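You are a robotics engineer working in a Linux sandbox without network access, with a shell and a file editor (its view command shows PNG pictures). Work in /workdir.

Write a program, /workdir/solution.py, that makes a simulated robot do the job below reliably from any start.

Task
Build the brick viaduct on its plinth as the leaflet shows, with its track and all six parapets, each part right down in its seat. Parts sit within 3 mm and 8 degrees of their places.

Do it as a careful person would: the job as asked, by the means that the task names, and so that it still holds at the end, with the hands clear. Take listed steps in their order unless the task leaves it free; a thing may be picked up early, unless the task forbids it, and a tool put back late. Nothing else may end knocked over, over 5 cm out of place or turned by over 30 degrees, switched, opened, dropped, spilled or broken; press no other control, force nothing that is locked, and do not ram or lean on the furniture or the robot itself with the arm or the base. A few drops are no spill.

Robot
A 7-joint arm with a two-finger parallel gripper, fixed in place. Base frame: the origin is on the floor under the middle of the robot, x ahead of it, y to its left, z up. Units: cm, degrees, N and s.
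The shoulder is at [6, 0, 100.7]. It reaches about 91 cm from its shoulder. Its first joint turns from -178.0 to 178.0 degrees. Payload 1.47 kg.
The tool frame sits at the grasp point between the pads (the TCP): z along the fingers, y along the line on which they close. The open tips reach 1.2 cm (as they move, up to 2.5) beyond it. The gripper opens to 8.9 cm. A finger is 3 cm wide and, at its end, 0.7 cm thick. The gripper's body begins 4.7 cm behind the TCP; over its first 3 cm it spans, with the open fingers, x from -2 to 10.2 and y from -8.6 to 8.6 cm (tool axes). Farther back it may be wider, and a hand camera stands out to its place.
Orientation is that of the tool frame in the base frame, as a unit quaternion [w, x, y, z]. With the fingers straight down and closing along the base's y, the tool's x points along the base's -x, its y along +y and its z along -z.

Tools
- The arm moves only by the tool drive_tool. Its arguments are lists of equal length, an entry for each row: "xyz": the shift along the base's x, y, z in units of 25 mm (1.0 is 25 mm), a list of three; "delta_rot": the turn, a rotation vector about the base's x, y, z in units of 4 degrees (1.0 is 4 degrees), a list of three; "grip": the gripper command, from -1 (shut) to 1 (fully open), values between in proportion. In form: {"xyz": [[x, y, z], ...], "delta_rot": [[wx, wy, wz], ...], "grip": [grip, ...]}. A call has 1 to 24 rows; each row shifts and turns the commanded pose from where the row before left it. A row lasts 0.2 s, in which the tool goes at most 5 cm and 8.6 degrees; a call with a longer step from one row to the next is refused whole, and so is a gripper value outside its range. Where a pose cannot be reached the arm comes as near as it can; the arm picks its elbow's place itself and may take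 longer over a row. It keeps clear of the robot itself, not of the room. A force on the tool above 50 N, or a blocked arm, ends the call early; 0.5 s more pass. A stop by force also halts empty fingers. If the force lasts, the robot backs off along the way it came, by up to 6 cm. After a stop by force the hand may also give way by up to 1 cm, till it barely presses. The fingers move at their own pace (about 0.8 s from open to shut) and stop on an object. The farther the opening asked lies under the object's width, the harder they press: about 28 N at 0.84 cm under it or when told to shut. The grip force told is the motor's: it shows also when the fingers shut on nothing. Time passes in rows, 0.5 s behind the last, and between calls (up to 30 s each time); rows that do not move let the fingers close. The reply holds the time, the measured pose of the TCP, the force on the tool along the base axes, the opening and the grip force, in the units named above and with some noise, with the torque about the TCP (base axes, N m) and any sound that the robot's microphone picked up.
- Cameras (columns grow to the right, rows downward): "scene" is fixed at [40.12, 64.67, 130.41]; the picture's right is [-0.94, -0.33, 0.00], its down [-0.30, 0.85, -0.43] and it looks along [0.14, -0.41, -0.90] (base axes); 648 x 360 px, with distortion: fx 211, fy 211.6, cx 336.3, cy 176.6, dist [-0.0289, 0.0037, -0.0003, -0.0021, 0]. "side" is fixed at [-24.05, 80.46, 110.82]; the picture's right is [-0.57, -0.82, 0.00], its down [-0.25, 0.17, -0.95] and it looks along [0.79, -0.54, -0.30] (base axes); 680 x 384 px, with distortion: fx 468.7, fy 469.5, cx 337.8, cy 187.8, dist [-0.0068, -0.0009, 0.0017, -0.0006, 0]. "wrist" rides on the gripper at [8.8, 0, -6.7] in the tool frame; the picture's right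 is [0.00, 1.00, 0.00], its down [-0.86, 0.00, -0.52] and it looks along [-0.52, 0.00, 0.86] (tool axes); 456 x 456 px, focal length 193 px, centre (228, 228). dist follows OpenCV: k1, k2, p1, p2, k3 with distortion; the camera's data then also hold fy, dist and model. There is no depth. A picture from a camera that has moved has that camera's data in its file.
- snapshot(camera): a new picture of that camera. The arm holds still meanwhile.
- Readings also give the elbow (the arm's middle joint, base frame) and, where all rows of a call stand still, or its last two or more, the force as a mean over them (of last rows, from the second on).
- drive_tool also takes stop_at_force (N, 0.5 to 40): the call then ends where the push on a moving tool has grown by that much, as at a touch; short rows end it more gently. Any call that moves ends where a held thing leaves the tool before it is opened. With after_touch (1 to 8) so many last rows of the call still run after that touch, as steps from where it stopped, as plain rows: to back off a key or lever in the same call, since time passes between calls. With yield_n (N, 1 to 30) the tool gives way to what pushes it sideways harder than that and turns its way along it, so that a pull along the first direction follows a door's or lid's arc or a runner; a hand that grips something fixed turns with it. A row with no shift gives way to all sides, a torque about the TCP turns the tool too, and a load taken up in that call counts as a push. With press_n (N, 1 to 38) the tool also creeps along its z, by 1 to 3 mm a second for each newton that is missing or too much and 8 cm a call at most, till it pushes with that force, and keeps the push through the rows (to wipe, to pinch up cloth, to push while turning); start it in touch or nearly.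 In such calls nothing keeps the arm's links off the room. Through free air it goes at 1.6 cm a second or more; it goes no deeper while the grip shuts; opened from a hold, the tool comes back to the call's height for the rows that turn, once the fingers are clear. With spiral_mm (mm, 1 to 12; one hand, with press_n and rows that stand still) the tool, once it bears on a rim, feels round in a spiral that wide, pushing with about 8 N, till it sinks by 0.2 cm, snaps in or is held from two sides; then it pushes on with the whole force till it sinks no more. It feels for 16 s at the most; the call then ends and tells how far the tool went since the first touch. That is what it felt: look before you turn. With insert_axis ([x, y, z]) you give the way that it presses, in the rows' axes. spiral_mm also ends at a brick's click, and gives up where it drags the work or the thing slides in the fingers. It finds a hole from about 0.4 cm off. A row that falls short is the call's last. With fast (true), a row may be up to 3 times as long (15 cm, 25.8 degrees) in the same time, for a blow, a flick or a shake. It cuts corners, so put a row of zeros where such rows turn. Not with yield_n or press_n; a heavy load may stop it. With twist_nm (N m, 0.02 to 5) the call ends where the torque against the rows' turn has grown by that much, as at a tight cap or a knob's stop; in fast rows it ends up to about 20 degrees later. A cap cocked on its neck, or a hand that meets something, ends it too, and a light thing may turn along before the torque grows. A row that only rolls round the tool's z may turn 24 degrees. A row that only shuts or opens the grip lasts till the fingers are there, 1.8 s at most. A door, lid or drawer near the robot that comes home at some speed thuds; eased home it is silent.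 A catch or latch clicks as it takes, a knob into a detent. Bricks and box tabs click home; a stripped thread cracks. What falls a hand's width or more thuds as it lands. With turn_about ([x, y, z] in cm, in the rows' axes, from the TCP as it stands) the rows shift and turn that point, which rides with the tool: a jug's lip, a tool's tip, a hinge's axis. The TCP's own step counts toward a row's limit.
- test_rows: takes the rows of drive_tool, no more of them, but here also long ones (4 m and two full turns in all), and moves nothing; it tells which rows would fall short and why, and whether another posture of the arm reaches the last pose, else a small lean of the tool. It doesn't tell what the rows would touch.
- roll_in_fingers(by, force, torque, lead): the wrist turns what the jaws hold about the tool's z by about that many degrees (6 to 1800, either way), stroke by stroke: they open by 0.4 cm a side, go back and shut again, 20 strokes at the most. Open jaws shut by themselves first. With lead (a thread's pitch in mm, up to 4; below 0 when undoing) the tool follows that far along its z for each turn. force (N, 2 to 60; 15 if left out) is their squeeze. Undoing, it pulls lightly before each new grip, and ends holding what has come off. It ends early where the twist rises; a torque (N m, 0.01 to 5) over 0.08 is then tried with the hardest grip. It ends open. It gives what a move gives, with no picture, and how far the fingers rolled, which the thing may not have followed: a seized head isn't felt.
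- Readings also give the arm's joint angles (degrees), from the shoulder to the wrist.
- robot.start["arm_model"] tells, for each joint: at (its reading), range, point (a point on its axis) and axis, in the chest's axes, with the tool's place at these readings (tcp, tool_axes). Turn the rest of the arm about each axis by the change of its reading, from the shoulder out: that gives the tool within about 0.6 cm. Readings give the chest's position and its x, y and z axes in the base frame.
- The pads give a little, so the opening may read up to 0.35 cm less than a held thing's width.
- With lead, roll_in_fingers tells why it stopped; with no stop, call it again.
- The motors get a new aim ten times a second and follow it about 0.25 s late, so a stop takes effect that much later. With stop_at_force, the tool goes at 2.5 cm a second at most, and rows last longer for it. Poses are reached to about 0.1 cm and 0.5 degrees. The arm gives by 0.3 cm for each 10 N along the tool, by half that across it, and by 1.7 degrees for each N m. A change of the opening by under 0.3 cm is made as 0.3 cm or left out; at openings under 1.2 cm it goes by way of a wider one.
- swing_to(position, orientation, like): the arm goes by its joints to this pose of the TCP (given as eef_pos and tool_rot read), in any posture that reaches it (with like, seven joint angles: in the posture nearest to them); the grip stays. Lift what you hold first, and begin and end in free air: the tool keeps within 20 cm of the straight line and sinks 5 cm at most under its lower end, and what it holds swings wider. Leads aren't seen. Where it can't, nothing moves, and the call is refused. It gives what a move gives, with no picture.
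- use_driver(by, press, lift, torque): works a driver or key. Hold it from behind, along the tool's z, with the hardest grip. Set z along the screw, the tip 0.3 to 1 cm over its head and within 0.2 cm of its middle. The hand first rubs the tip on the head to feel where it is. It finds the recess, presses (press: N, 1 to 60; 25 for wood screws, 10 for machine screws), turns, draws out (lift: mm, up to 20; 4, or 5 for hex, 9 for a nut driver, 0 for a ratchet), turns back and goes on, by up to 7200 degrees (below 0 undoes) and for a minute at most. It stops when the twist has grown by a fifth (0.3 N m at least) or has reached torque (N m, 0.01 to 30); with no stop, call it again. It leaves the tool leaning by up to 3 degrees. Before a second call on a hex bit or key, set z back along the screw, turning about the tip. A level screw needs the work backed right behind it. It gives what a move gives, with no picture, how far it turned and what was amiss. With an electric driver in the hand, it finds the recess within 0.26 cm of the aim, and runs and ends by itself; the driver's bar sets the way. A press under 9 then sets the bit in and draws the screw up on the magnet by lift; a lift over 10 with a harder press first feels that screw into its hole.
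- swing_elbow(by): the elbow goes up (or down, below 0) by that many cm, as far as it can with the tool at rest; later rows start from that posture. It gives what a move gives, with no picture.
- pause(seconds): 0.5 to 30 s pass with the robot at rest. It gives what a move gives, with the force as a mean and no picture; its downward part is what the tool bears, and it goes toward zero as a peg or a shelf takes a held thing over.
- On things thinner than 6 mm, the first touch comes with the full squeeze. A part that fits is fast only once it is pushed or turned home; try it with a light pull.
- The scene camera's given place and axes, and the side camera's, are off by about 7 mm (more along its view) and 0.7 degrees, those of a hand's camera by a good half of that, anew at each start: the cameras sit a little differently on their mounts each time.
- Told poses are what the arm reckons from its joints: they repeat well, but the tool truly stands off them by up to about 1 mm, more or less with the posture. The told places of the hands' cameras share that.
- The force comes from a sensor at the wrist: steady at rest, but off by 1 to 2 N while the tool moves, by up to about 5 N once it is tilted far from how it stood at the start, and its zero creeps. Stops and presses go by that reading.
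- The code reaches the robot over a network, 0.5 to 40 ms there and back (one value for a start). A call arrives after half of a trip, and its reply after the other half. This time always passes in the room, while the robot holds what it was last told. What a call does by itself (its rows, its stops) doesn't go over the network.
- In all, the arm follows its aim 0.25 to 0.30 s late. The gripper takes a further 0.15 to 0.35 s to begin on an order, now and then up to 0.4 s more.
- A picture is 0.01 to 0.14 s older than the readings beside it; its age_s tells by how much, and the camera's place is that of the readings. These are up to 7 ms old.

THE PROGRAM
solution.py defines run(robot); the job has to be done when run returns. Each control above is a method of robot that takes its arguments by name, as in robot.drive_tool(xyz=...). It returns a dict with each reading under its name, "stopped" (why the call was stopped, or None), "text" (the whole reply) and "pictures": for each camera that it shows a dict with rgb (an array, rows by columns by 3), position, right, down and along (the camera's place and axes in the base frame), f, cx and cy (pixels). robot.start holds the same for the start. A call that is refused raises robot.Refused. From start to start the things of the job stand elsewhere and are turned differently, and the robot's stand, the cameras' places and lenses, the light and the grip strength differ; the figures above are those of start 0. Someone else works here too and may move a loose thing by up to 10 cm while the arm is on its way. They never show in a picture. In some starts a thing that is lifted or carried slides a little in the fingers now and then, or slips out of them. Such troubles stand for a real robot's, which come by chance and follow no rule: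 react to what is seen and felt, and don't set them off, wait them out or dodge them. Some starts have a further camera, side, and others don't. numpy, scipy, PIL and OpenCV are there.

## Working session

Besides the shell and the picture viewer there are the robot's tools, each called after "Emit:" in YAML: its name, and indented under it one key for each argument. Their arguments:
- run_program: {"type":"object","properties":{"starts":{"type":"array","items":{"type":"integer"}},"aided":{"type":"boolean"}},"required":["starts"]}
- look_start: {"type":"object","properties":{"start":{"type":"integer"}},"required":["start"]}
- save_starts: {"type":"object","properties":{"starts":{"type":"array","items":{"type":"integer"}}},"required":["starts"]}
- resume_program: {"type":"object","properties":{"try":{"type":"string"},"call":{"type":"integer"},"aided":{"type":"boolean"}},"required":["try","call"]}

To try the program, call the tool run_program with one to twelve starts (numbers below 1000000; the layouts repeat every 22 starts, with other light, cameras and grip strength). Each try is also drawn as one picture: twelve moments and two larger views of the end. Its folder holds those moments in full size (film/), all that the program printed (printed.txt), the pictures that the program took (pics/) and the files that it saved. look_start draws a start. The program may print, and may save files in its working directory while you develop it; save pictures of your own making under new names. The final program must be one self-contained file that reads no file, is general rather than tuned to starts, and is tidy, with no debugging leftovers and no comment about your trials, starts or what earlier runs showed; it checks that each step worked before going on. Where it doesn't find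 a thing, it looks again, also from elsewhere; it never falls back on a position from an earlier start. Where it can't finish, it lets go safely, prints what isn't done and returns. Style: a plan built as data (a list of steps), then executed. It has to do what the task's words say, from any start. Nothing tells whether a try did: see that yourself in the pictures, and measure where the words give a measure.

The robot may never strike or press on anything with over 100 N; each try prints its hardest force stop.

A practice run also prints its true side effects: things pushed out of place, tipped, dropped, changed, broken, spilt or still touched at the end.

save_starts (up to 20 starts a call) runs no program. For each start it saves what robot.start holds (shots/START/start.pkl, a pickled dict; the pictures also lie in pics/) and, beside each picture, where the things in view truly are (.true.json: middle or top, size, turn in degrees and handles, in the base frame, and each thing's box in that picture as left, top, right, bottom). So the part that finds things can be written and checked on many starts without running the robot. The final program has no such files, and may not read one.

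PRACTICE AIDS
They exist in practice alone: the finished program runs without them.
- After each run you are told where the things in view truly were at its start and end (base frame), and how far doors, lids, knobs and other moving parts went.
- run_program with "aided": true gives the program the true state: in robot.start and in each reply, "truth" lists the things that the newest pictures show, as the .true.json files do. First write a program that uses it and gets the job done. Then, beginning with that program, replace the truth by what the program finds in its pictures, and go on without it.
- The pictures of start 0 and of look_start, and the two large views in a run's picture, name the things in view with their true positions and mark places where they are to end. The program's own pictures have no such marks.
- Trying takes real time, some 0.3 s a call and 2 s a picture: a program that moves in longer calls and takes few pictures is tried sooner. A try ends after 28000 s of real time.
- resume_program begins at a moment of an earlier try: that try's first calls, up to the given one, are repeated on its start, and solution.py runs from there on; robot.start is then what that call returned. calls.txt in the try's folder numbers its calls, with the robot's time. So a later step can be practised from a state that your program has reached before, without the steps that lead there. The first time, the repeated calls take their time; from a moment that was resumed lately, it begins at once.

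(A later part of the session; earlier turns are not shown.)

```bash
cd /workdir && cat src/f_arm.py src/g_world.py
```

```text
# ------------------------------------------------------------------------------------- the arm

class Setback(Exception):
    """Something went otherwise than planned; it names the body, if any, that needs a fresh look."""

    def __init__(self, message, body=None):
        super().__init__(message)
        self.body = body


class Arm:
    """The arm's kinematics, with the elbow up and in the arm's plane."""
    DRIVEN = [0, 1, 3, 4, 5, 6]

    def __init__(self, start):
        model, chest = start["arm_model"], frame(np.transpose(start["chest axes"]), start["chest position"])
        self.zero, self.limits = np.array(model["at"]), np.array(model["range"]) + (5, -5)
        self.limits[3] = 42, 158
        self.points, self.axes = apply(chest, np.array(model["point"])), np.array(model["axis"]) @ chest[:3, :3].T
        self.tool = chest @ frame(np.transpose(model["tool_axes"]), model["tcp"])

    def forward(self, angles):
        """The tool's pose, and each joint's place and axis."""
        pose, points, axes = np.eye(4), np.empty((7, 3)), np.empty((7, 3))
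        for joint, (point, axis, angle) in enumerate(zip(self.points, self.axes, angles - self.zero)):
            points[joint], axes[joint] = apply(pose, point), pose[:3, :3] @ axis
            turn = spin(axis, angle)
            turn[:3, 3] = point - turn[:3, :3] @ point
            pose = pose @ turn
        return pose @ self.tool, points, axes

    def solve(self, pose, near=None):
        """Joint angles for the pose, or None."""
        if near is None:
            x, y = (pose[:3, 3] - 25 * pose[:3, 2] - self.points[0])[:2]
            angles = np.array([np.degrees(np.arctan2(y, x)), 10, 0, 100, 0, 70, 0])
            tool, _, axes = self.forward(angles)
            angles[6] = turn_between(aligning(tool[:3, 2], pose[:3, 2]) @ tool, pose) @ pose[:3, 2] * (axes[6] @ tool[:3, 2])
        else:
            angles = np.array(near, float)
        for _ in range(25):
            tool, points, axes = self.forward(angles)
            error = np.r_[pose[:3, 3] - tool[:3, 3], 30 * cv2.Rodrigues(pose[:3, :3] @ tool[:3, :3].T)[0][:, 0]]
            if np.abs(error).max() < 0.03:
                angles[6] = (angles[6] + 180) % 360 - 180 if near is None else angles[6]
                return angles if ((angles > self.limits[:, 0]) & (angles < self.limits[:, 1])).all() else None
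            moves = np.hstack([np.cross(axes, tool[:3, 3] - points), 30 * axes])[self.DRIVEN]
            step = np.degrees(moves @ np.linalg.solve(moves.T @ moves + np.eye(6), error))
            angles[self.DRIVEN] += step * min(1, 25 / np.abs(step).max())
            angles[3] = min(angles[3], self.limits[3, 1] + 1)
            if angles[3] < self.limits[3, 0] - 15:
                break
        return None

    def strain(self, angles):
        """A cost for postures that are nearly stretched, folded or wound up."""
        return max(angles[3] - 145, 55 - angles[3], 20 - abs(angles[5]), abs(angles[6]) - 155, 0) / 15

    def forearm(self, angles):
        elbow, wrist = self.forward(angles)[1][3:5]
        reach = np.linalg.norm(wrist - elbow)
        return solids(np.array([[(-6, -6, 0), (6, 6, reach + 5)]]), shift(elbow) @ aligning(Z, unit(wrist - elbow)))

    def rise(self, pose, angles, height):
        """Poses and angles on a way straight up to that height, drawn in where the reach ends."""
        way = [(pose, angles)]
        while pose[2, 3] < height - 0.5:
            inward = unit((self.points[0] - pose[:3, 3]) * (1, 1, 0))
            for pull in (0, 0.7, 1.5, 3, -1.5):
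                above = shift(pull * inward + min(3, height - pose[2, 3]) * Z) @ pose
                if (solved := self.solve(above, angles)) is not None:
                    break
            else:
                break
            pose, angles = above, solved
            way.append((pose, angles))
        return way


def between(start, end, step=1.0):
    """Poses along the straight way from one pose to another, ends included."""
    move, turn = end[:3, 3] - start[:3, 3], turn_between(start, end)
    count = int(np.ceil(max(np.linalg.norm(move) / step, np.linalg.norm(turn) / 8, 1e-3)))
    return [shift(share * move) @ about(start[:3, 3], spin(turn, share)) @ start for share in np.linspace(0, 1, count + 1)]


class Hand:
    """Moves the hand, and keeps the commanded pose and what is held (as a body in the tool frame)."""

    def __init__(self, robot):
        self.robot, self.arm, self.reading = robot, Arm(robot.start), robot.start
        self.aim, self.order, self.held = self.pose, OPEN, None

    @property
    def pose(self):
        return pose_of(self.reading)

    @property
    def angles(self):
        return np.array(self.reading["joint angles"])

    @property
    def load(self):
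        return self.held.at(self.pose @ self.held.pose)

    def solids(self, poses):
        rows = solids(hand_boxes(self.reading["width"]), poses)
        return rows if self.held is None else np.concatenate([rows, solids(self.held.shape.boxes, poses @ self.held.pose)])

    def _note(self, reading):
        self.reading = reading
        let_slip = reading["width"] < self.order + 0.2 or "left the tool" in (reading["stopped"] or "")
        if self.held is not None and let_slip:
            lost, self.held = self.load, None
            raise Setback(f"a {lost.kind} has left the fingers", lost)

    def _rows(self, rows, **options):
        return self.robot.drive_tool(xyz=[list(move / 2.5) for move, _ in rows],
                                     delta_rot=[list(turn / 4) for _, turn in rows],
                                     grip=[2 * self.order / OPEN - 1] * len(rows), **options)

    def drive(self, *goals, step=4.0, touch=None):
        """Goes straight from pose to pose. With touch, it ends at that force, and tells whether it did."""
        way = [self.aim]
        for goal in goals:
            way += between(way[-1], goal, step)[1:]
        for first in range(0, len(way) - 1, 24):
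            leg = way[first:first + 25]
            reading = self._rows([(b[:3, 3] - a[:3, 3], turn_between(a, b)) for a, b in itertools.pairwise(leg)],
                                 **({"stop_at_force": touch} if touch else {}))
            self.aim, reached = leg[-1], pose_of(reading)
            if touch and reading["stopped"]:
                along = unit(leg[-1][:3, 3] - leg[0][:3, 3])
                self.aim = shift(along * (along @ (reached - self.aim)[:3, 3])) @ self.aim
            elif reading["stopped"] or np.linalg.norm((reached - self.aim)[:3, 3]) > 1:
                self.aim = reached
                self._note(reading)
                raise Setback("the hand fell short")
            self._note(reading)
            if reading["stopped"]:
                return True
        return False

    def nudge(self, *offset, **options):
        return self.drive(shift(*offset) @ self.aim, **options)

    def sink_to(self, level, beyond=0.4):
        """Sinks till it touches, gently near the level where that is due; tells how much higher it was."""
        for stop, step in ((level + 1.0, 0.3), (level - beyond, 0.12)):
            if self.aim[2, 3] > stop + 0.1 and self.nudge(0, 0, stop - self.aim[2, 3], step=step, touch=2.5):
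                return self.pose[2, 3] - level
        return -np.inf

    def feel(self, obstacles, beyond=0.4):
        """Sinks onto the obstacles; tells how much higher they are than thought."""
        rows, level = self.solids(self.aim), self.aim[2, 3]
        while (gap := clearance(rows, obstacles)) > 0.003:
            rows[:, 0, 2] -= gap
            level -= gap
        return self.sink_to(level, beyond)

    def centre_on(self, goal):
        """Goes to a pose and takes out what the arm has missed it by."""
        self.drive(goal, step=2.0)
        miss = (goal - self.pose)[:3, 3]
        if np.linalg.norm(miss[:2]) > 0.06:
            self.nudge(miss)

    def grip(self, opening):
        opening, self.held = float(np.clip(opening, 0, OPEN)), None
        if opening != self.order:
            self.order = opening
            self.reading = self._rows([(np.zeros(3), np.zeros(3))])

    def _swing(self, arc, angles):
        """Swings by the joints to the arc's end, or else follows the arc by rows."""
        x, y, z, w = Rotation.from_matrix(arc[-1][:3, :3]).as_quat()
        try:
            reading = self.robot.swing_to(position=list(arc[-1][:3, 3]), orientation=[w, x, y, z], like=list(angles))
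        except self.robot.Refused:
            self.drive(*arc[1:], step=3.5)
            return
        self.aim = pose_of(reading) if reading["stopped"] else arc[-1]
        self._note(reading)
        if reading["stopped"]:
            raise Setback("a swing was stopped")

    def travel(self, goal, obstacles):
        """Swings to a pose, rising first and sinking last no more than the obstacles need."""
        if (final := self.arm.solve(goal)) is None:
            raise Setback("a pose is out of reach")
        lowest = min(self.aim[2, 3], goal[2, 3])
        for height in lowest + np.arange(0, 37, 4):
            up, down = self.arm.rise(self.aim, self.angles, height), self.arm.rise(goal, final, height)
            start, (top, end) = up[-1][1], down[-1]
            count = int(np.abs(end - start).max() / 4) + 3
            arc = np.array([self.arm.forward(angles)[0] for angles in np.linspace(start, end, count)[:-1]] + [top])
            if clearance(self.solids(arc), obstacles) > (2.0 if count > 8 else 1.2):
                self.drive(*(pose for pose, _ in up[1:]), step=3.5)
                self._swing(arc, end)
                self.drive(*(pose for pose, _ in down[-2::-1]), step=3.5)
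                return
        raise Setback("there is no free way")

    def look(self, mount):
        return wrist_view(self.robot.snapshot(camera="wrist")["pictures"]["wrist"], self.reading, mount)

    def viewpoint(self, target, eye, obstacles):
        """The handiest tool pose that has the camera near the eye and the target clear of the fingers."""
        inward = unit((self.arm.points[0] - eye) * (1, 1, 0))
        for offset in (0, 3 * inward, -4 * inward, 6 * inward + 2 * Z, 5 * Z, 10 * inward + 3 * Z, 15 * inward + 3 * Z):
            options = []
            for heading, tilt in itertools.product(range(0, 360, 20), (0, 12, 24, 36, 48)):
                turn = spin(Z, heading) @ spin(X, 180) @ spin(Y, tilt)
                pose = shift(eye + offset - apply(turn, CAMERA_MOUNT[:3, 3])) @ turn
                x, y, z = apply(invert(pose @ CAMERA_MOUNT), target)
                aside, below = np.degrees(np.arctan2((x, y), z))
                if abs(aside) < 22 and -30 < below < 2:
                    roll = np.linalg.norm(turn_between(self.aim, pose))
                    options.append((abs(aside) / 15 + abs(below + 12) / 15 + tilt / 40 + roll / 70, pose))
            for _, pose in sorted(options, key=lambda option: option[0]):
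                if clearance(self.solids(pose), obstacles) > 2.2 and (angles := self.arm.solve(pose)) is not None:
                    if self.arm.strain(angles) < 0.8:
                        return pose
        return None


# ---------------------------------------------------------------------------- what stands where

SURROUNDINGS = np.array([box for box, _ in block(BOARD_X, BOARD_Y, (-5, 0)) + block(90, (TABLE_FRONT, 70), (-9, -BOARD_THICKNESS))])
UNSEEN = np.array([box for box, _ in block((-62, -17), (-24, 18), (0, 13)) + block((17, 62), (-24, 18), (0, 9))])
VIADUCT_ROOM = np.array([box for box, _ in block(20, 7, (3, 40))])


class World:
    """The site, the loose parts and the seated ones, as the hand camera has seen them."""

    def __init__(self, hand, plan):
        self.hand, self.plan = hand, plan
        self.site, self.mount, self.palette = None, CAMERA_MOUNT, None
        self.loose, self.fresh, self.seated, self.surveyed = [], [], {}, False

    def fixed(self):
        return fixtures(self.site) + list(self.seated.values())

    def missing(self):
        kinds = [step.kind for step in self.plan]
        for body in self.loose + list(self.seated.values()) + [self.hand.held] * (self.hand.held is not None):
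            kinds.remove(body.kind)
        return kinds

    def open_steps(self):
        """The steps that are not done and have all that they rest on."""
        return [step for step in self.plan
                if step.name not in self.seated and all(name in self.seated for name in step.rests_on)]

    def top_steps(self):
        """The steps that are done and that nothing rests on."""
        bearing = [name for step in self.plan if step.name in self.seated for name in step.rests_on]
        return [step for step in self.plan if step.name in self.seated and step.name not in bearing]

    def obstacles(self, without=()):
        rows = [solids(SURROUNDINGS, self.site), solids(LEAFLET, self.site @ LEAFLET_POSE)]
        rows += [body.solids() for body in self.fixed()] + [body.hull() for body in self.loose if body not in without]
        return np.concatenate(rows + [solids(UNSEEN, self.site)] * (not self.surveyed))

    def views_of(self, target, distance, bearings, slant=27):
        """Pictures of a place from these bearings in the site, each that many degrees from overhead."""
        views, obstacles = [], self.obstacles()
        for bearing in bearings:
            direction = self.site[:3, :3] @ apply(spin(Z, bearing) @ spin(Y, slant), Z)
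            pose = self.hand.viewpoint(target, target + distance * direction, obstacles)
            if pose is not None:
                self.hand.travel(pose, obstacles)
                views.append(self.hand.look(self.mount))
        return views

    def views_at(self, x, y, distance, bearings):
        return self.views_of(apply(self.site, np.array([x, y, 1.0])), distance, bearings)

    def locate(self):
        """Finds the plinth: roughly from the room's cameras, then from the hand, all round if need be."""
        pictures = self.hand.robot.start["pictures"]
        guesses = [spot_plinth([fixed_view(pictures[name])], (40, 0), 75, range(65, 92, 3), 1.25)[0]
                   for name in ("scene", "side") if name in pictures]
        guesses += [spin(Z, bearing) @ shift(58, 0, guesses[0][2, 3]) @ spin(Z, -90) for bearing in (0, 45, -45)]
        for self.site in guesses:
            views = self.views_at(0, 0, 34, (-90, 180, 0))
            if len(views) < 2:
                continue
            site, match = spot_plinth(views, self.site[:2, 3], 32, self.site[2, 3] + np.arange(-5, 6, 1.0), 0.6)
            if match > 0.6:
                self.site, self.mount, support = calibrate(site, views)
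                if support > 0.4:
                    return views
        raise Setback("the plinth is not to be seen")

    def feel_board(self):
        """Touches the board with the shut fingers, which tells its height better than pictures do."""
        self.hand.grip(0)
        above = self.site @ shift(3, -9.5, 2.5 + tip_reach(0)) @ spin(Z, -90) @ spin(X, 180)
        self.hand.travel(above if self.hand.arm.solve(above) is not None else above @ spin(Z, 90), self.obstacles())
        rise = self.hand.feel(solids(SURROUNDINGS, self.site), beyond=0.8)
        self.hand.nudge(0, 0, 3)
        self.hand.grip(OPEN)
        return self.site[2, 3] + (rise if abs(rise) < 0.6 else 0)

    def tour(self, turn=0):
        views = []
        for x in (36, 0, -36):
            bearings = (-90, 90) if x == 0 else (-90, -20, 50, 130, 200)
            views += self.views_at(x, -8 if x == 0 else -5, 29, np.add(bearings, turn))
        return views

    def explore(self):
        """Finds the board, sets the hand camera by it and finds the parts."""
        views = self.locate()
        height = self.feel_board()
        views += self.tour()
        self.site, self.mount, _ = calibrate(self.site, views, height)
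        self.palette = palette_of(self.site, views)
        self.review(views, AREA)
        self.surveyed = True

    def survey(self, turn):
        """Looks over the whole table anew."""
        self.hand.grip(OPEN)
        self.review(self.tour(turn), AREA)

    def look_over(self, turn):
        """Looks at the viaduct from all sides."""
        views = []
        for x, bearings in ((-9, (-100, 180, 100)), (0, (90, -90)), (9, (-80, 0, 80))):
            views += self.views_of(apply(self.site, np.array([x, 0, 12.0])), 19, np.add(bearings, turn), slant=35)
        self.review(views, AREA)

    def check_seated(self, views):
        """Strikes off the seated parts that the pictures plainly do not bear out."""
        tops = {step.name: self.seated[step.name] for step in self.top_steps()}
        evidence = Evidence(views, self.site, self.palette, [body for body in self.fixed() if body not in tops.values()])
        evidence.known += tops.values()
        gone = [name for name, body in tops.items() if evidence.belies(body)]
        for name in gone:
            del self.seated[name]
        if gone:
            self.check_seated(views)

    def review(self, views, area, suspect=None):
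        """Checks the parts against the pictures and looks in the area for those that are gone."""
        self.check_seated(views)
        evidence = Evidence(views, self.site, self.palette, self.fixed())
        before, self.loose = self.loose, []
        for body in sorted(before, key=lambda body: -body.shape.size.prod()):
            if body is suspect or evidence.belies(body):
                body = evidence.confirm(body)
            else:
                evidence.explain(body)
            self.loose += [body] * (body is not None)
        seats = [part(step.kind, self.site @ step.place) for step in self.open_steps()]
        self.loose += evidence.find(self.missing(), area, seats)

    def inspect(self, body, turn=0):
        """Looks closely where a part should be; returns it as now seen, or None if it is not there."""
        self.hand.grip(OPEN)
        x, y, _ = apply(invert(self.site), body.middle)
        fall = body.bottom - self.site[2, 3] - Ground(self.site, self.fixed()).height_at(x, y)
        target = body.middle - Z * fall * (body not in self.loose)
        views = self.views_of(target, 18 + body.shape.size.max() / 3, np.add((-170, -80, 10), turn))
        if views:
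            self.review(views, np.clip([(x - 16, y - 16), (x + 16, y + 16)], *AREA), body)
        self.fresh = [other for other in self.loose if other.kind == body.kind and np.linalg.norm(other.middle - target) < 3]
        return min(self.fresh, key=lambda other: np.linalg.norm(other.middle - target), default=None)
```

```bash
cd /workdir && cat src/h_plan.py
```

```text
# ------------------------------------------------------------------------------ choosing a grasp

Grasp = namedtuple("Grasp", "pose width square cost")
Transfer = namedtuple("Transfer", "body grasp opening goal seats cost")
Drag = namedtuple("Drag", "body tool move")
STAND_OFF = 4.0
WIDEST = 7.5


def quarter_turns(kind, up):
    """The axes of a part that can come to point up instead of this one, by a quarter turn in the fingers."""
    return [sign * np.cross(axis, up) for axis in np.eye(3)[SHAPES[kind].size < WIDEST] if axis @ up == 0
            for sign in (1, -1)]


@functools.cache
def turns_to_upright(kind, *up):
    reached, turns = [np.array(up)], 0
    while not any(direction[2] == 1 for direction in reached):
        reached, turns = [after for before in reached for after in quarter_turns(kind, before)], turns + 1
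    return turns


def up_axis(body, leave_out=None):
    """The part's own axis, with its sign, that points up the most."""
    up = body.pose[2, :3] * (np.arange(3) != leave_out)
    return np.sign(up) * (np.arange(3) == np.abs(up).argmax())


def pad_contact(shape, tool):
    """Where the pads of a tool at this pose in the part's frame meet it: ends along y, area and middle."""
    points, _, _, area = shape.fine_skin
    x, y, z = apply(invert(tool), points).T
    under = (np.abs(x) < 1.3) & (z < 0) & (z > -2.8)
    if under.sum() < 10:
        return 0.0, 0.0, 0.0, shape.middle
    low, high = y[under].min(), y[under].max()
    sides = under & (y < low + 0.06), under & (y > high - 0.06)
    return low, high, area * min(side.sum() for side in sides), sum(points[side].mean(0) for side in sides) / 2


def grasps_along(shape, axis, up, approach, closing, offsets):
    """Grasps across one axis, over the face that looks along up, at several places and depths."""
    across = np.eye(3)[axis]
    along, sideways = np.cross(across, up), np.cross(closing, approach)
    height, length = shape.size @ np.abs(up), shape.size @ np.abs(along)
    skew = np.degrees(np.arccos(min(abs(closing @ across), 1)))
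    deepest = height - min(0.2, 0.25 * height)
    depths = {min(depth, deepest) for depth in ((0.65, 0.85, 1.1, 1.5) if height < 3 else (1.4, 2.2, 3.2, 4.2))}
    for offset, depth in itertools.product(offsets, sorted(depths)):
        tip = shape.middle + up * (height / 2 - depth + 1.5 * abs(sideways @ up))
        tip += along * (offset * length + (approach @ along) * min(1.2, depth / 2))
        tool = frame(np.column_stack([sideways, closing, approach]), tip)
        low, high, area, middle = pad_contact(shape, tool)
        if area > 0.08 if skew < 1 else np.ptp(pad_contact(shape, tool @ shift(0, 0, -0.15))[:2]) > 0.95 * shape.size[axis]:
            tool = tool @ shift(0, (low + high) / 2, -tip_reach(min(high - low, OPEN)))
            cost = 0.35 * abs((middle - shape.middle) @ along) + 0.7 * (axis != 1)
            cost += 0.8 / depth + (0.7 / np.sqrt(area) if skew < 1 else 1 + (skew / 18) ** 2)
            yield from (Grasp(tool @ spin(Z, side), high - low, skew < 1, cost) for side in (0, 180))


def grasps_of(body, outward=None):
    """Ways to hold a part, as tool poses in its frame.

    Square grasps lie flat on two faces. Given the way out from the robot, skew ones are added,
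    which keep the tool upright or lean it outward whichever way the part lies.
    """
    grasps = []
    for axis in np.flatnonzero(body.shape.size < WIDEST):
        across = np.eye(3)[axis]
        for quarter, tilt in itertools.product(range(0, 360, 90), (0, 10, -10, 20, -20, 32, -32, 44, -44)):
            up = apply(spin(across, quarter), np.roll(across, 1)).round()
            approach = apply(spin(across, tilt), -up)
            if abs(body.pose[2, axis]) < 0.72 and body.pose[2, :3] @ approach < -0.3:
                grasps += grasps_along(body.shape, axis, up, approach, across, (0, 0.18, -0.18, 0.33, -0.33))
        for tilt, roll in itertools.product((0, 15, 25, 35, 45) if outward is not None else (), range(0, 180, 12)):
            turn = (invert(body.pose) @ spin(np.cross(outward, Z), tilt) @ spin(Z, roll) @ spin(X, 180))[:3, :3]
            if 0.66 < abs(turn[axis, 1]) < 0.995:
                grasps += grasps_along(body.shape, axis, up_axis(body, axis), turn[:, 2], turn[:, 1], (0, 0.25, -0.25))
    return grasps


def slant_cost(tool):
    return (tilt_of(-tool[:3, 2]) / 35) ** 2


def way_in(tool):
    """Poses that the hand passes on its way to a grasp and away from it."""
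    way = [tool @ shift(0, 0, -back) for back in (0, STAND_OFF / 2, STAND_OFF)]
    return np.array(way + [shift(0, 0, rise) @ pose for pose in (way[0], way[-1]) for rise in (3, 7)])


def rights(transfer):
    """Whether a transfer brings its part nearer to upright."""
    before, after = (up_axis(transfer.body.at(pose)) for pose in (transfer.body.pose, transfer.goal))
    return turns_to_upright(transfer.body.kind, *after) < turns_to_upright(transfer.body.kind, *before)


class Planner:
    """Chooses how to take a part and where to put it: in its seat if it can, else nearer to that."""

    def __init__(self, world, heeds_loose=True):
        self.world, self.arm, self.heeds_loose = world, world.hand.arm, heeds_loose
        self.failed = []

    def obstacles(self, body):
        return self.world.obstacles(without=[body] if self.heeds_loose else self.world.loose)

    def bearing(self, pose):
        return unit((pose[:3, 3] - self.arm.points[0]) * (1, 1, 0))

    def reach(self, point):
        return np.linalg.norm((point - self.arm.points[0])[:2])

    def reach_cost(self, tool, obstacles, lift):
        """The cost of a pose and of the ways to it and from it, or None."""
        angles = self.arm.solve(tool)
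        if angles is None or any(self.arm.solve(pose, angles) is None
                                 for pose in (tool @ shift(0, 0, -STAND_OFF), shift(0, 0, lift) @ tool)):
            return None
        return self.arm.strain(angles) if clearance(self.arm.forearm(angles), obstacles) > 1 else None

    def room(self, tool, width, obstacles, sides):
        """The widest of the openings that leaves the hand room on its way in, and a cost for tightness."""
        if clearance(solids(hand_boxes(max(width + 2 * sides[-1], 1.3), width), tool), obstacles, 0.2) < 0.1:
            return None, None
        way = way_in(tool)
        for side in sides:
            opening = max(width + 2 * side, 1.3)
            gap = clearance(solids(hand_boxes(opening, width), way), obstacles, 0.5)
            if gap > 0.1 and opening < OPEN:
                return opening, 1.5 * (0.5 - gap) + 0.8 * (sides[0] - side)
        return None, None

    def picks(self, body, grasps, obstacles, extra_cost=lambda grasp: 0):
        """The grasps that can be had on the part as it lies, cheapest first, with opening and cost."""
        own, beyond_reach = body.solids(), set()
        costs = [grasp.cost + slant_cost(body.pose @ grasp.pose) + extra_cost(grasp) for grasp in grasps]
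        for index in np.argsort(costs):
            if np.isinf(costs[index]):
                return
            grasp = grasps[index]
            tool = body.pose @ grasp.pose
            if (spot := tuple(np.round(np.r_[tool[:3, 3] / 0.7, 10 * tool[:3, :2].ravel()]))) in beyond_reach:
                continue
            opening, tightness = self.room(tool, grasp.width, obstacles, (0.9, 0.6, 0.35))
            if opening is None or clearance(solids(hand_boxes(grasp.width + 0.4), tool), own) < 0.1:
                continue
            if (strain := self.reach_cost(tool, obstacles, 5)) is not None:
                again = sum(np.abs(tool - pose).max() < 0.6 for pose in self.failed)
                yield grasp, opening, costs[index], tightness + strain + 1.5 * again
            else:
                beyond_reach.add(spot)

    def to_seat(self, body, seat, proud):
        """The best transfer of a part into its seat, where it may be let go that much proud."""
        obstacles, best = self.obstacles(body), None
        goals = [way.pose for way in body.at(seat).ways_round()]

        def at_seat(grasp):
            tool = seat @ grasp.pose
            return slant_cost(tool) if grasp.square and tilt_of(-tool[:3, 2]) < 40 else np.inf

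        for grasp, opening, base, extra in self.picks(body, grasps_of(body), obstacles, at_seat):
            if best and base > best.cost:
                break
            for goal in goals:
                tool = shift(0, 0, proud) @ goal @ grasp.pose
                release, tightness = self.room(tool, grasp.width, obstacles, (0.4,))
                if release and (strain := self.reach_cost(tool, obstacles, 7)) is not None:
                    roll = np.linalg.norm(turn_between(body.pose, goal)) / 400
                    if not best or base + extra + tightness + strain + roll < best.cost:
                        best = Transfer(body, grasp, opening, goal, True, base + extra + tightness + strain + roll)
        return best

    def free_spots(self, body, avoid=()):
        """Roomy places on the board at a handy reach, clear of the points to avoid."""
        obstacles, spots = self.obstacles(body)[len(SURROUNDINGS):], []
        for x, y in itertools.product(range(-39, 40, 3), np.arange(-17, 9, 2.5)):
            place = self.world.site @ shift(x, y, 0)
            gaps = [clearance(solids(np.array([[(-0.1, -0.1, low), (0.1, 0.1, 15)]]), place), obstacles, enough)
                    for low, enough in ((0.1, 8), (3, 14))]
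            if gaps[0] > 3 and all(np.linalg.norm((place[:3, 3] - point)[:2]) > 15 for point in avoid):
                rim = max(6 - min(BOARD_X[1] - abs(x), y - BOARD_Y[0], BOARD_Y[1] - y), 0)
                way = np.linalg.norm(place[:3, 3] - body.middle)
                spots.append((abs(self.reach(place[:3, 3]) - 52) / 4 - sum(gaps) + way / 40 + 2 * rim, place))
        chosen = []
        for _, place in sorted(spots, key=lambda spot: spot[0]):
            if len(chosen) < 12 and all(np.linalg.norm((place - other)[:3, 3]) > 5.5 for other in chosen):
                chosen.append(place)
        return chosen

    def rests(self, body, grasp):
        """The ways to stand a part held so, cheapest first; one that is not nearer to upright is dear."""
        now = turns_to_upright(body.kind, *up_axis(body))
        hand = apply(grasp.pose, box_corners(hand_boxes(grasp.width + 1.2, grasp.width))) - body.shape.middle
        ways = [(9 * (now > 0) + 1.5, frame(body.pose[:3, :3]))]
        for up in np.vstack([np.eye(3), -np.eye(3)]):
            if (turns_to_upright(body.kind, *up) < max(now, 1) and up @ grasp.pose[:3, 2] < -0.25
                    and (hand @ up).min() > 0.1 - body.shape.size @ np.abs(up) / 2):
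                ways.append((0, aligning(up, Z)))
        return sorted(((cost + 0.6 * slant_cost(turn @ grasp.pose), turn) for cost, turn in ways), key=lambda way: way[0])

    def can_go_on(self, body, obstacles):
        """Whether a part that is stood so is upright, or can be taken for its next quarter turn."""
        up = up_axis(body)
        now = turns_to_upright(body.kind, *up)
        for after in quarter_turns(body.kind, up):
            across = np.cross(up, after)
            if turns_to_upright(body.kind, *after) < now:
                tip = body.shape.middle + (up + after) * (body.shape.size / 2 - 0.3)
                tool = body.pose @ frame(np.column_stack([unit(up - after), across, -unit(up + after)]), tip)
                width = body.shape.size @ np.abs(across)
                for pose in (tool @ spin(Z, side) @ shift(0, 0, -tip_reach(width)) for side in (0, 180)):
                    if self.room(pose, width, obstacles, (0.6,))[0] and self.reach_cost(pose, obstacles, 5) is not None:
                        return True
        return now == 0

    def place_for(self, body, grasp, spots, limit=np.inf):
        """The cost and the pose of the best place on the board for a part held so, or None."""
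        obstacles, best = self.obstacles(body), None
        for (base, turn), (rank, spot), yaw in itertools.product(
                self.rests(body, grasp), enumerate(spots), range(0, 360, 30)):
            if base + 0.2 * rank > limit - 0.3:
                continue
            stood = body.at(spot @ spin(Z, yaw) @ turn @ shift(-body.shape.middle))
            stood = stood.at(shift(0, 0, spot[2, 3] - stood.bottom) @ stood.pose)
            if self.elbow_room(stood, obstacles) < 1.5:
                continue
            tool = stood.pose @ grasp.pose
            release, tightness = self.room(tool, grasp.width, obstacles, (0.6,))
            if release and (strain := self.reach_cost(tool, obstacles, 4)) is not None:
                cost = base + 0.2 * rank + tightness + strain + 0.5 * abs(self.bearing(tool) @ tool[:3, 1])
                if cost < limit:
                    cost += 4 * (not self.can_go_on(stood, obstacles)) + 0.3 * RANDOM.random()
                if cost < limit:
                    limit, best = cost, (cost, stood.pose)
        return best

    def to_board(self, body, avoid=()):
        """The best transfer to a free place on the board."""
        spots, best, tried = self.free_spots(body, avoid), None, Counter()
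        for grasp, opening, base, extra in self.picks(body, grasps_of(body, self.bearing(body.pose)), self.obstacles(body),
                                                      lambda grasp: self.rests(body, grasp)[0][0]):
            if (best and base > best.cost - 0.5) or tried.total() > 30:
                break
            if tried[turn := tuple(grasp.pose[:3, :3].round(1).ravel())] < 2:
                tried[turn] += 1
                taking = base + extra - self.rests(body, grasp)[0][0]
                if place := self.place_for(body, grasp, spots, best.cost - taking if best else np.inf):
                    best = Transfer(body, grasp, opening, place[1], False, taking + place[0])
        return best

    def laid_flat(self, body):
        """The part set flat on the board or on the table, or None if it would lie across an edge."""
        x, y, _ = apply(invert(self.world.site) @ body.pose, box_corners(body.shape.hull)).T
        on_board = (np.abs(x) < BOARD_X[1]) & (y > BOARD_Y[0]) & (y < BOARD_Y[1])
        if on_board.any() != on_board.all() or y.min() < TABLE_FRONT + 0.8 or np.abs(x).max() > 54:
            return None
        return levelled(body, self.world.site[2, 3] - BOARD_THICKNESS * (not on_board.all()))

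    def elbow_room(self, body, obstacles):
        """How much free ground a part would have round it if it lay flat where it is, up to 4 cm."""
        if (flat := self.laid_flat(body)) is None:
            return -np.inf
        on_board = flat.bottom > self.world.site[2, 3] - 0.1
        return clearance(flat.hull(), np.delete(obstacles, [0, 1] if on_board else [1], 0), 4) - 3 * (not on_board)

    def pushers(self, body):
        """Poses of the shut hand with its lowest point on the part, upright and central ones first."""
        tips = box_corners(finger_boxes(0)[:2]).reshape(-1, 3)
        axis = (body.shape.size * (1 - body.pose[2, :3] ** 2)).argmax()
        length = body.pose[:3, axis] * body.shape.size[axis]
        heading = np.degrees(np.arctan2(length[1], length[0]))
        top = body.middle + Z * (body.shape.size @ np.abs(up_axis(body))) / 2
        leans = [np.eye(4)] + [spin(apply(spin(Z, heading + way), X), tilt)
                               for tilt in (20, 38) for way in range(0, 360, 90)]
        for offset, lean, roll in itertools.product((0, 0.35, -0.35), leans, (0, 180, 90, 270)):
            turn = lean @ spin(Z, heading + roll) @ spin(X, 180)
            points = apply(turn, tips)
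            yield shift(top + offset * length - points[points[:, 2] < points[:, 2].min() + 0.2].mean(0)) @ turn

    def slides(self, body, obstacles):
        """The straight moves that are open to a part and better its place, the best first."""
        def free(move):
            return clearance(body.at(shift(move + 0.2 * Z) @ body.pose).hull(), obstacles, 0.0)

        def cost(move):
            moved = body.at(shift(move) @ body.pose)
            return 0.3 * max(self.reach(moved.middle) - 64, 0) - self.elbow_room(moved, obstacles)

        options, jammed, now = [], free(0 * Z) - 0.05, cost(0 * Z)
        for heading in range(0, 360, 15):
            direction = apply(spin(Z, heading), self.world.site[:3, 0])
            for move in itertools.takewhile(lambda move: free(move) > jammed, np.outer(np.arange(1.5, 30, 1.5), direction)):
                if cost(move) < now - 0.3:
                    options.append((cost(move) + 0.06 * np.linalg.norm(move) + 0.3 * RANDOM.random(), move))
        moves = []
        for _, move in sorted(options, key=lambda option: option[0]):
            if len(moves) < 16 and all(np.linalg.norm(move - other) > 2 for other in moves):
                moves.append(move)
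        return moves

    def to_drag(self, body):
        """A drag with the shut hand that takes a hemmed-in part to where it can be grasped, or nearer to that."""
        def clear(*poses):
            return (clearance(solids(hand_boxes(0), poses), obstacles, 0.1) > 0.05
                    and self.reach_cost(poses[-1], obstacles, 4) is not None)

        obstacles, fallback = self.obstacles(body), None
        tools = [tool for tool in self.pushers(body) if clear(shift(0, 0, 8) @ tool, shift(0, 0, 3) @ tool, tool)]
        grasps = grasps_of(levelled(body, 0))
        for move in self.slides(body, obstacles) if tools else ():
            for tool in tools:
                if clear(*between(tool, shift(move) @ tool, 2.0)):
                    if any(self.picks(self.laid_flat(body.at(shift(move) @ body.pose)), grasps, obstacles)):
                        return Drag(body, tool, move)
                    fallback = fallback or Drag(body, tool, move)
                    break
        return fallback

    def aside(self, body, avoid):
        """A move that takes a part out of the way."""
        return self.to_board(body, avoid) or self.to_drag(body)

    def unblock(self, body, seat, proud, liftable):
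        """A move for a loose neighbour that is in the way of the transfer that the part needs, or None."""
        alone = Planner(self.world, heeds_loose=False)
        wish = alone.to_seat(body, seat, proud) or alone.to_board(body)
        if wish is None or (liftable and not wish.seats and not rights(wish)):
            return None
        ways = [way_in(pose @ wish.grasp.pose) for pose in [body.pose] * (not (liftable and wish.seats)) + [wish.goal] * wish.seats]
        swept = solids(hand_boxes(wish.opening, wish.grasp.width), np.concatenate(ways))
        for other in sorted(self.world.loose, key=lambda other: clearance(swept, other.hull())):
            if other is not body and clearance(swept, other.hull()) < 0.2:
                if move := self.aside(other, [body.middle, seat[:3, 3]]):
                    return move
        return None

    def easiest(self, kind, seat, proud):
        """The loose part of that kind to take next."""
        def effort(body):
            direct = self.to_seat(body, seat, proud)
            return direct.cost if direct else 20 + self.reach(body.middle) + 30 * sum(
                np.linalg.norm(pose[:3, 3] - body.middle) < 5 for pose in self.failed)
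        return min((body for body in self.world.loose if body.kind == kind), key=effort)

    def choose(self, body, seat, proud):
        """Straight into the seat; else a stop on the board, a neighbour out of the way, or a drag."""
        direct = self.to_seat(body, seat, proud)
        if direct and direct.cost < 6:
            return direct
        staged = self.to_board(body)
        if direct:
            return staged if staged and staged.cost + 4 < direct.cost else direct
        if staged and rights(staged):
            return staged
        return self.unblock(body, seat, proud, staged is not None) or staged or self.to_drag(body)
```

```bash
cd /workdir && cat src/i_build.py
```

```text
# ------------------------------------------------------------------------------------ the plan

Step = namedtuple("Step", "name kind place rests_on beside")
SPANS = {"left": -9.0, "middle": 0.0, "right": 9.0}
LEGS = ["left abutment", "left pier", "right pier", "right abutment"]

PLAN = [
    Step("left abutment", "abutment", shift(-14.5, 0, 1.4), [], []),
    Step("right abutment", "abutment", shift(14.5, 0, 1.4) @ spin(Z, 180), [], []),
    Step("left pier", "pier", shift(-4.5, 0, 1.4), [], []),
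    Step("right pier", "pier", shift(4.5, 0, 1.4), [], []),
    *(Step(f"{span} arch", "arch", shift(x, 0, 7.55), LEGS[i:i + 2], []) for i, (span, x) in enumerate(SPANS.items())),
    Step("middle deck", "deck", shift(0, 0, 11.95), ["middle arch"], []),
    Step("left deck", "deck", shift(-9.04, 0, 11.95), ["left arch"], ["middle deck"]),
    Step("right deck", "deck", shift(9.04, 0, 11.95), ["right arch"], ["middle deck"]),
    Step("left track", "track", shift(-6.8, 0, 12.9), ["left deck", "middle deck"], []),
    Step("right track", "track", shift(6.8, 0, 12.9), ["right deck", "middle deck"], ["left track"]),
    *(Step(f"{side} {span} parapet", "parapet", shift(x, y, 12.75), [f"{span} deck"], [])
      for side, y in (("far", 2.3), ("near", -2.3)) for span, x in SPANS.items()),
]
PLACES = {step.name: step.place for step in PLAN}

# Per kind: the height over its seat from which it is lined up, how proud the fingers may have to let it go,
# how high it stands on the seat's rim, the height above which it has landed on a neighbour's end instead,
# whether it is swept off the rim between the open fingers, and where along it it is pressed home.
Fit = namedtuple("Fit", "hover proud rim end_stop swept presses")
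FITS = {
    "abutment": Fit(1.8, 0, 0.65, np.inf, False, (-0.5,)),
    "pier": Fit(1.8, 0, 0.65, np.inf, False, (0,)),
    "arch": Fit(6.2, 0, 0.6, np.inf, False, (0,)),
    "deck": Fit(2.0, 0, 0.4, 0.6, False, (0,)),
    "track": Fit(2.0, 0.25, 0.38, 0.47, True, (-4.5, 4.5)),
    "parapet": Fit(2.4, 0, 0.38, 0.8, False, (-2.6, 2.6)),
}
RIM_PROBES = np.array([(0, 0), (0, 0), (0, 0.12), (0, -0.12), (0.15, 0), (-0.15, 0), (0, 0.24), (0, -0.24)])
END_PROBES = np.array([(0, 0), (0, 0), (0.13, 0), (-0.13, 0), (0.26, 0), (-0.26, 0)])
DOWN = 0.15
TRIES_PER_STEP = 14
ROUNDS = 3


# --------------------------------------------------------------------------------- doing the job

class Builder:
    def __init__(self, robot):
        self.hand = Hand(robot)
        self.world = World(self.hand, PLAN)
        self.planner = Planner(self.world)
        self.stands_proud, self.shaken = False, set()

    def seat_of(self, step, view=None):
        """Where the step's part belongs, going by its neighbours, as seen in this view if one is given."""
        world, seats = self.world, []
        guides = [(world.seated[name], PLACES[name]) for name in step.rests_on + step.beside if name in world.seated]
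        for guide, place in guides or [(Body(PLINTH, world.site), np.eye(4))]:
            if view:
                others = [body for body in world.fixed() + [self.hand.load] if body.distance(guide) > 1e-6]
                guide = fit_edges(guide, [view], others, (0.1, 0.1, 0.005, 0.02, 0.02, 0.4), radii=(2.5, 2, 1.5))[0]
            seats += [pose @ invert(place) @ step.place for pose in (guide.pose, guide.pose @ spin(Z, 180))
                      if pose[:3, 0] @ (world.site @ place)[:3, 0] > 0]
        seat = world.site @ step.place
        move = np.mean([(other - seat)[:3, 3] for other in seats], 0) * (0.8, 0.8, 0)
        return shift(move) @ seat @ spin(Z, np.mean([turn_between(seat, other)[2] for other in seats]))

    def check_hold(self, view, skew=False):
        """Finds how the held part sits in the fingers: it may have slid down or swivelled between the pads."""
        hand, world = self.hand, self.world
        load, axes = hand.held.at(view.tool @ hand.held.pose), view.tool[:3, :3]
        known = world.fixed() + world.loose
        evidence = Evidence([view], world.site, world.palette, known, grounded=False)
        pads, down = apply(view.tool, 2 * Z), axes[2, 1] * axes[:, 1] - Z
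        poses = np.array([[shift(drop * down) @ about(pads, spin(axes[:, 1], swivel)) @ load.pose
                           for drop in np.arange(0, 2.5, 0.15)] for swivel in range(-12, 13, 3)])
        scores = evidence.score(load, poses.reshape(-1, 4, 4)).reshape(poses.shape[:2])
        starts = [(load, (0.12, 0.06, 0.05, 0.3, 0.5, 0.4), 0.1)]
        starts += [(load.at(poses[row, scores[row].argmax()]), (0.1, 0.06, 0.12, 0.3, 1.5, 0.4), -0.045 * abs(row - 4))
                   for row in {4, *np.argsort(-scores.max(1))[:3]}]
        starts += [(start, (0.5, 0.2, 0.5, 6, 8, 6), 0.07)
                   for start in ([load, evidence.search(load, reach=0.5, rounds=9)] if skew else [])]
        fits = []
        for start, slack, bonus in starts:
            seen, support = fit_edges(start, [view], known, slack, axes, (2.5, 2, 1.5, 1.5))
            fits.append((support + bonus + 0.3 * evidence.quality(seen)[0], support, seen))
        _, support, seen = max(fits, key=lambda fit: fit[0])
        if DEBUG: DEBUG('hold', hand.held, load.at(invert(view.tool) @ seen.pose), [round(f[0],2) for f in fits]+[support])
        if support > 0.4:
            hand.held = seen.at(invert(view.tool) @ seen.pose)

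    def sight(self, body):
        """A last look at a part from where the hand is about to go down on it."""
        view = self.hand.look(self.world.mount)
        others = self.world.fixed() + [other for other in self.world.loose if other is not body]
        seen, support = fit_edges(body, [view], others, (0.15, 0.15, 0.02, 0.3, 0.3, 1), radii=(3, 2, 1.5))
        if DEBUG: DEBUG('sight', body, seen, support)
        if support < 0.4 and len(view.edges_of(body, others)[0]) > 25:
            raise Setback(f"a {body.kind} is not where it was", body)
        return seen if support > 0.5 else body

    def take(self, transfer):
        hand, world, grasp = self.hand, self.world, transfer.grasp
        self.planner.failed.append(transfer.body.pose @ grasp.pose)
        hand.grip(transfer.opening)
        hand.travel(transfer.body.pose @ grasp.pose @ shift(0, 0, -STAND_OFF), world.obstacles())
        body = self.sight(transfer.body)
        tool = body.pose @ grasp.pose
        hand.centre_on(tool @ shift(0, 0, -STAND_OFF))
        end, thin = hand.aim @ shift(0, 0, STAND_OFF), body.middle[2] - body.bottom < 0.5
        if hand.drive(shift(0, 0, 0.4 * thin) @ end, step=0.4, touch=5):
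            if np.linalg.norm((hand.pose - tool)[:3, 3]) > 0.3:
                raise Setback(f"the fingers met something on the way to a {body.kind}", transfer.body)
            hand.drive(hand.aim @ shift(0, 0, -0.12))
        elif thin:
            body = self.gauge(body, end, world.obstacles(without=[transfer.body]))
        least = grasp.width if grasp.square else body.shape.size[np.abs(grasp.pose[:3, 1]).argmax()]
        hand.grip(least - 1.3)
        width = hand.reading["width"]
        if not max(least - 0.45, 0.25) < width < grasp.width + 0.3 or hand.reading["grip_force"] < 8:
            raise Setback(f"the fingers missed a {body.kind}", transfer.body)
        held = invert(hand.pose) @ body.pose
        if grasp.square or width < least + 0.03:
            closing = held[:3, np.abs(held[1, :3]).argmax()]
            held = about(apply(held, body.shape.middle), aligning(closing * np.sign(closing[1]), Y)) @ held
            held[1, 3] -= np.mean(pad_contact(body.shape, invert(held) @ shift(0, 0, tip_reach(width)))[:2])
        world.loose.remove(transfer.body)
        hand.held = body.at(held)
        if hand.nudge(0, 0, 1.5, step=0.4, touch=20):
            world.loose.append(self.let_go(0.4))
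            raise Setback(f"a {body.kind} does not come free", world.loose[-1])
        self.planner.failed.pop()

    def gauge(self, body, tool, obstacles):
        """Brings the open fingers to a thin part at a height that is taken from the ground beside it."""
        hand, rise = self.hand, 0.0
        if clearance(hand.solids(shift(0, 0, -1.2) @ tool), obstacles) < 0:
            rise = hand.feel(obstacles)
            if DEBUG: DEBUG('gauge', round(rise, 2))
        rise = rise if abs(rise) < 0.4 else 0.0
        hand.drive(shift(0, 0, rise) @ tool, step=0.4)
        return body.at(shift(0, 0, rise) @ body.pose)

    def let_go(self, side, sweep=False):
        """Opens a little and draws back; returns the part where it was left.

        With sweep, the open fingers first push it to and fro, so that it drops off its seat's rim.
        """
        hand = self.hand
        body = hand.load
        hand.grip(max(hand.reading["width"] + 0.1 + 2 * side, 1.3))
        if sweep:
            low = shift(0, 0, -0.2) @ hand.aim
            hand.drive(*(low @ shift(0, y, 0) for y in (0, side + 0.22, -side - 0.2, side + 0.05, 0)), step=0.15)
        hand.drive(hand.aim @ shift(0, 0, -STAND_OFF), step=1.0)
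        return body

    def put_down_here(self):
        """Lowers the held part onto whatever is under it, and lets go."""
        self.hand.feel(self.world.obstacles(), beyond=3.0)
        self.world.loose.append(self.let_go(0.6))

    def stand(self, wish=None, skew=False):
        """Stands the held part on the board, at the wished place if it can, and looks how it has come to rest."""
        hand, world = self.hand, self.world
        hand.drive(*(pose for pose, _ in hand.arm.rise(hand.aim, hand.angles, hand.aim[2, 3] + 2)))
        self.check_hold(hand.look(world.mount), skew)
        grasp = Grasp(invert(hand.held.pose), hand.reading["width"], True, 0)
        spots = self.planner.free_spots(hand.load)
        if wish is not None:
            spots.insert(0, shift(*(wish.middle - world.site[:3, 3]) * (1, 1, 0)) @ world.site)
        place = self.planner.place_for(hand.load, grasp, spots)
        if place is None:
            self.put_down_here()
            raise Setback("there is no good place to put a part down", world.loose[-1])
        goal = place[1]
        hand.travel(shift(0, 0, 3) @ goal @ invert(hand.held.pose), world.obstacles())
        self.check_hold(hand.look(world.mount))
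        hand.drive(shift(0, 0, 2.5) @ goal @ invert(hand.held.pose), step=0.4, touch=3)
        rise = hand.feel(world.obstacles(), beyond=1.0)
        if DEBUG: DEBUG('stand', hand.load, round(rise, 2))
        body = self.let_go(0.6)
        world.loose.append(levelled(body, world.site[2, 3]))
        world.inspect(world.loose[-1])

    def insert(self, step, goal):
        """Lines the held part up over its seat and lowers it, feeling round if it lands on the rim."""
        hand, world, fit = self.hand, self.world, FITS[step.kind]
        flip = spin(Z, 180 * (goal[:3, 0] @ self.seat_of(step)[:3, 0] < 0))
        hand.travel(shift(0, 0, fit.hover) @ goal @ invert(hand.held.pose), world.obstacles())
        on_rim = on_end = 0
        while on_rim < len(RIM_PROBES) and on_end < len(END_PROBES):
            view = hand.look(world.mount)
            self.check_hold(view)
            seat = self.seat_of(step, view)
            tool = seat @ shift(*RIM_PROBES[on_rim] + END_PROBES[on_end], 0) @ flip @ invert(hand.held.pose)
            hover = shift(0, 0, fit.hover) @ tool
            if np.linalg.norm(turn_between(hand.aim, tool)) > 15 or clearance(hand.solids(hover), world.obstacles()) < -0.3:
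                break
            hand.centre_on(hover)
            gap = hand.sink_to(tool[2, 3])
            if DEBUG: DEBUG('insert', step, [on_end, on_rim], gap, '', seat)
            if gap < 0.6 * fit.rim or (fit.swept and gap < fit.end_stop):
                return self.let_go(0.4, sweep=gap >= 0.6 * fit.rim)
            on_rim, on_end = on_rim + int(gap <= fit.end_stop), on_end + int(gap > fit.end_stop)
            hand.nudge(0, 0, hover[2, 3] - hand.aim[2, 3], step=1.0)
        raise Setback(f"the {step.name} does not go into its seat", part(step.kind, goal))

    def touch_top(self, body, along, obstacles):
        """Presses on a part with the shut fingers, which stay there; tells how much higher it is than thought."""
        hand = self.hand
        top = apply(body.pose, body.shape.hull[1] * Z + along * X)
        lengthwise = body.pose[:3, 0] * (1, 1, 0) * np.sign(body.pose[:3, 0] @ hand.aim[:3, 0])
        above = shift(top + (1.3 + tip_reach(0)) * Z) @ frame(np.column_stack(
            [unit(lengthwise), np.cross(-Z, unit(lengthwise)), -Z]))
        if np.linalg.norm(turn_between(hand.aim, above)) < 45 and np.linalg.norm((above - hand.aim)[:3, 3]) < 10:
            hand.drive(shift(0, 0, max(above[2, 3] - hand.aim[2, 3], 0)) @ hand.aim, above, step=2.0)
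        else:
            hand.travel(above, obstacles)
        hand.grip(0)
        return hand.feel(obstacles)

    def press(self, body, along, obstacles):
        """Presses a part down and, if it stands a little proud, rubs it to and fro till it sinks in."""
        hand = self.hand
        rise = self.touch_top(body, along, obstacles)
        if DOWN < rise < 0.9:
            if DEBUG: DEBUG('rub', round(rise, 2))
            rubs = [(0, 0), (0, 0.3), (0, -0.3), (0, 0), (0.3, 0), (-0.3, 0), (0, 0)]
            hand.drive(*(hand.aim @ shift(*rub, 0.12) for rub in rubs), step=0.15)
            hand.nudge(0, 0, 0.6)
            rise = hand.feel(obstacles)
        return rise

    def press_home(self, step, body):
        """Looks at a part in its seat and presses it; it counts as seated if it is right down."""
        hand, world = self.hand, self.world
        obstacles = np.concatenate([world.obstacles(), body.solids()])
        rises = [self.press(body, along, obstacles) for along in FITS[step.kind].presses]
        hand.nudge(0, 0, 3)
        if DEBUG: DEBUG('judge', step, body, 0, rises)
        if np.abs(rises).max() < DOWN:
            world.seated[step.name] = body
        return max(np.mean(rises), 0)

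    def verify(self, step, body):
        """Makes sure that a part in its seat is right down; if not, it counts as loose."""
        hand, world = self.hand, self.world
        body = levelled(body, (world.site @ step.place)[2, 3])
        body, _ = fit_edges(body, [hand.look(world.mount)], world.fixed(), (0.1, 0.1, 0.005, 0.02, 0.02, 0.5),
                            radii=(2.5, 2, 1.5))
        rise = self.press_home(step, body)
        if step.name not in world.seated:
            world.loose.append(body.at(shift(0, 0, rise) @ body.pose))
            self.stands_proud = True
            raise Setback(f"the {step.name} is not down in its seat", world.loose[-1])

    def drag(self, body, tool, move):
        """Presses the shut fingers on a part and slides it along."""
        hand, world = self.hand, self.world
        hand.grip(0)
        hand.travel(shift(0, 0, 3) @ tool, world.obstacles())
        if np.isfinite(hand.feel(world.obstacles(), beyond=1.0)):
            hand.nudge(0, 0, -0.15)
            start = hand.aim
            hand.nudge(move, step=0.5, touch=15)
            world.loose.remove(body)
            body = body.at(shift((hand.aim - start)[:3, 3]) @ body.pose)
            world.loose.append(body)
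        hand.nudge(0, 0, 4)
        world.inspect(body)

    def carry_out(self, move, step):
        if isinstance(move, Drag):
            self.drag(*move)
            return
        self.take(move)
        if move.seats:
            self.verify(step, self.insert(step, move.goal))
        else:
            self.stand(move.body.at(move.goal), skew=not move.grasp.square)

    def advance(self, step, attempt):
        """Moves one part: into the step's seat, or else to where that is easier."""
        world, planner, proud = self.world, self.planner, FITS[step.kind].proud
        seat = part(step.kind, self.seat_of(step))
        above = seat.at(shift(0, 0, 0.5) @ seat.pose).hull()
        in_the_way = [body for body in world.loose if clearance(body.solids(), above) < 0]
        if not in_the_way and step.kind in world.missing():
            self.press_home(step, seat)
            if step.name in world.seated:
                return
        if not in_the_way and not any(body.kind == step.kind for body in world.loose):
            raise Setback(f"no {step.kind} is in sight")
        body = in_the_way[0] if in_the_way else planner.easiest(step.kind, seat.pose, proud)
        pressed, self.stands_proud = self.stands_proud, False
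        if (body.kind == step.kind and not pressed and tilt_of(body.pose[:3, 2]) < 7
                and min(map(body.distance, seat.ways_round())) < 0.9):
            world.loose.remove(body)
            self.verify(step, body)
            return
        if body.pose[2, 2] < 0.9999 and body not in world.fresh and not (body := world.inspect(body, 50 * attempt)):
            return
        move = planner.choose(body, seat.pose, proud) if body.kind == step.kind else planner.aside(body, [seat.middle])
        if DEBUG: DEBUG('plan', step, body, move)
        if move is None:
            planner.failed.append(shift(body.middle))
            raise Setback(f"the {body.kind} can be neither grasped nor pushed", body)
        self.carry_out(move, step)

    def recover(self, setback, attempt):
        """Frees the hand, and looks for whatever has gone astray."""
        hand, world = self.hand, self.world
        if hand.held is not None:
            self.stand()
        else:
            hand.grip(max(hand.reading["width"] + 1.2 * (hand.reading["grip_force"] > 5), hand.order))
            with contextlib.suppress(Setback):
                hand.drive(hand.aim @ shift(0, 0, -STAND_OFF), step=1.0)
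        if setback.body is not None:
            if clearance(setback.body.hull(), solids(VIADUCT_ROOM, world.site)) < 0:
                self.shaken |= set(world.seated)
            world.inspect(setback.body, 50 * attempt)
        if world.missing():
            world.survey(turn=25 * attempt)

    def carefully(self, action, attempt):
        """Does an action, and clears up after it if it goes wrong; tells whether it went well."""
        try:
            action()
            return True
        except Setback as first:
            setback = first
        for retry in range(3):
            print(setback)
            try:
                self.recover(setback, attempt + retry)
                break
            except Setback as further:
                setback = further
        if self.hand.held is not None:
            self.put_down_here()
        return False

    def check_over(self, attempt):
        """Looks the viaduct over, and presses once more what something may have fallen on."""
        world = self.world
        self.hand.grip(OPEN)
        world.look_over(turn=30 * attempt)
        for step in world.top_steps():
            if step.name in self.shaken:
                self.shaken.remove(step.name)
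                self.verify(step, world.seated.pop(step.name))

    def build(self):
        """Works through the plan, and again through whatever a check then finds amiss."""
        world, tries = self.world, Counter()
        world.explore()
        for attempt in range(ROUNDS):
            while step := next((step for step in world.open_steps() if tries[step.name] < TRIES_PER_STEP), None):
                self.carefully(lambda: self.advance(step, tries[step.name]), tries[step.name])
                tries[step.name] += 1
            if self.carefully(lambda: self.check_over(attempt), attempt) and not world.open_steps():
                return
            tries = Counter({name: min(count, TRIES_PER_STEP - 4) for name, count in tries.items()})

    def withdraw(self):
        """Lets go of whatever is held, and lifts the open hand clear."""
        hand = self.hand
        if hand.held is not None:
            self.put_down_here()
        hand.drive(*(pose for pose, _ in hand.arm.rise(hand.aim, hand.angles, self.world.site[2, 3] + 26)))
        hand.grip(OPEN)


def run(robot):
    builder = Builder(robot)
    for action in (builder.build, builder.withdraw):
        try:
            action()
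        except (Setback, robot.Refused) as trouble:
            print(f"given up: {trouble}")
    left = [step.name for step in PLAN if step.name not in builder.world.seated]
    print("not done: " + ", ".join(left) if left else "the viaduct is built")
```

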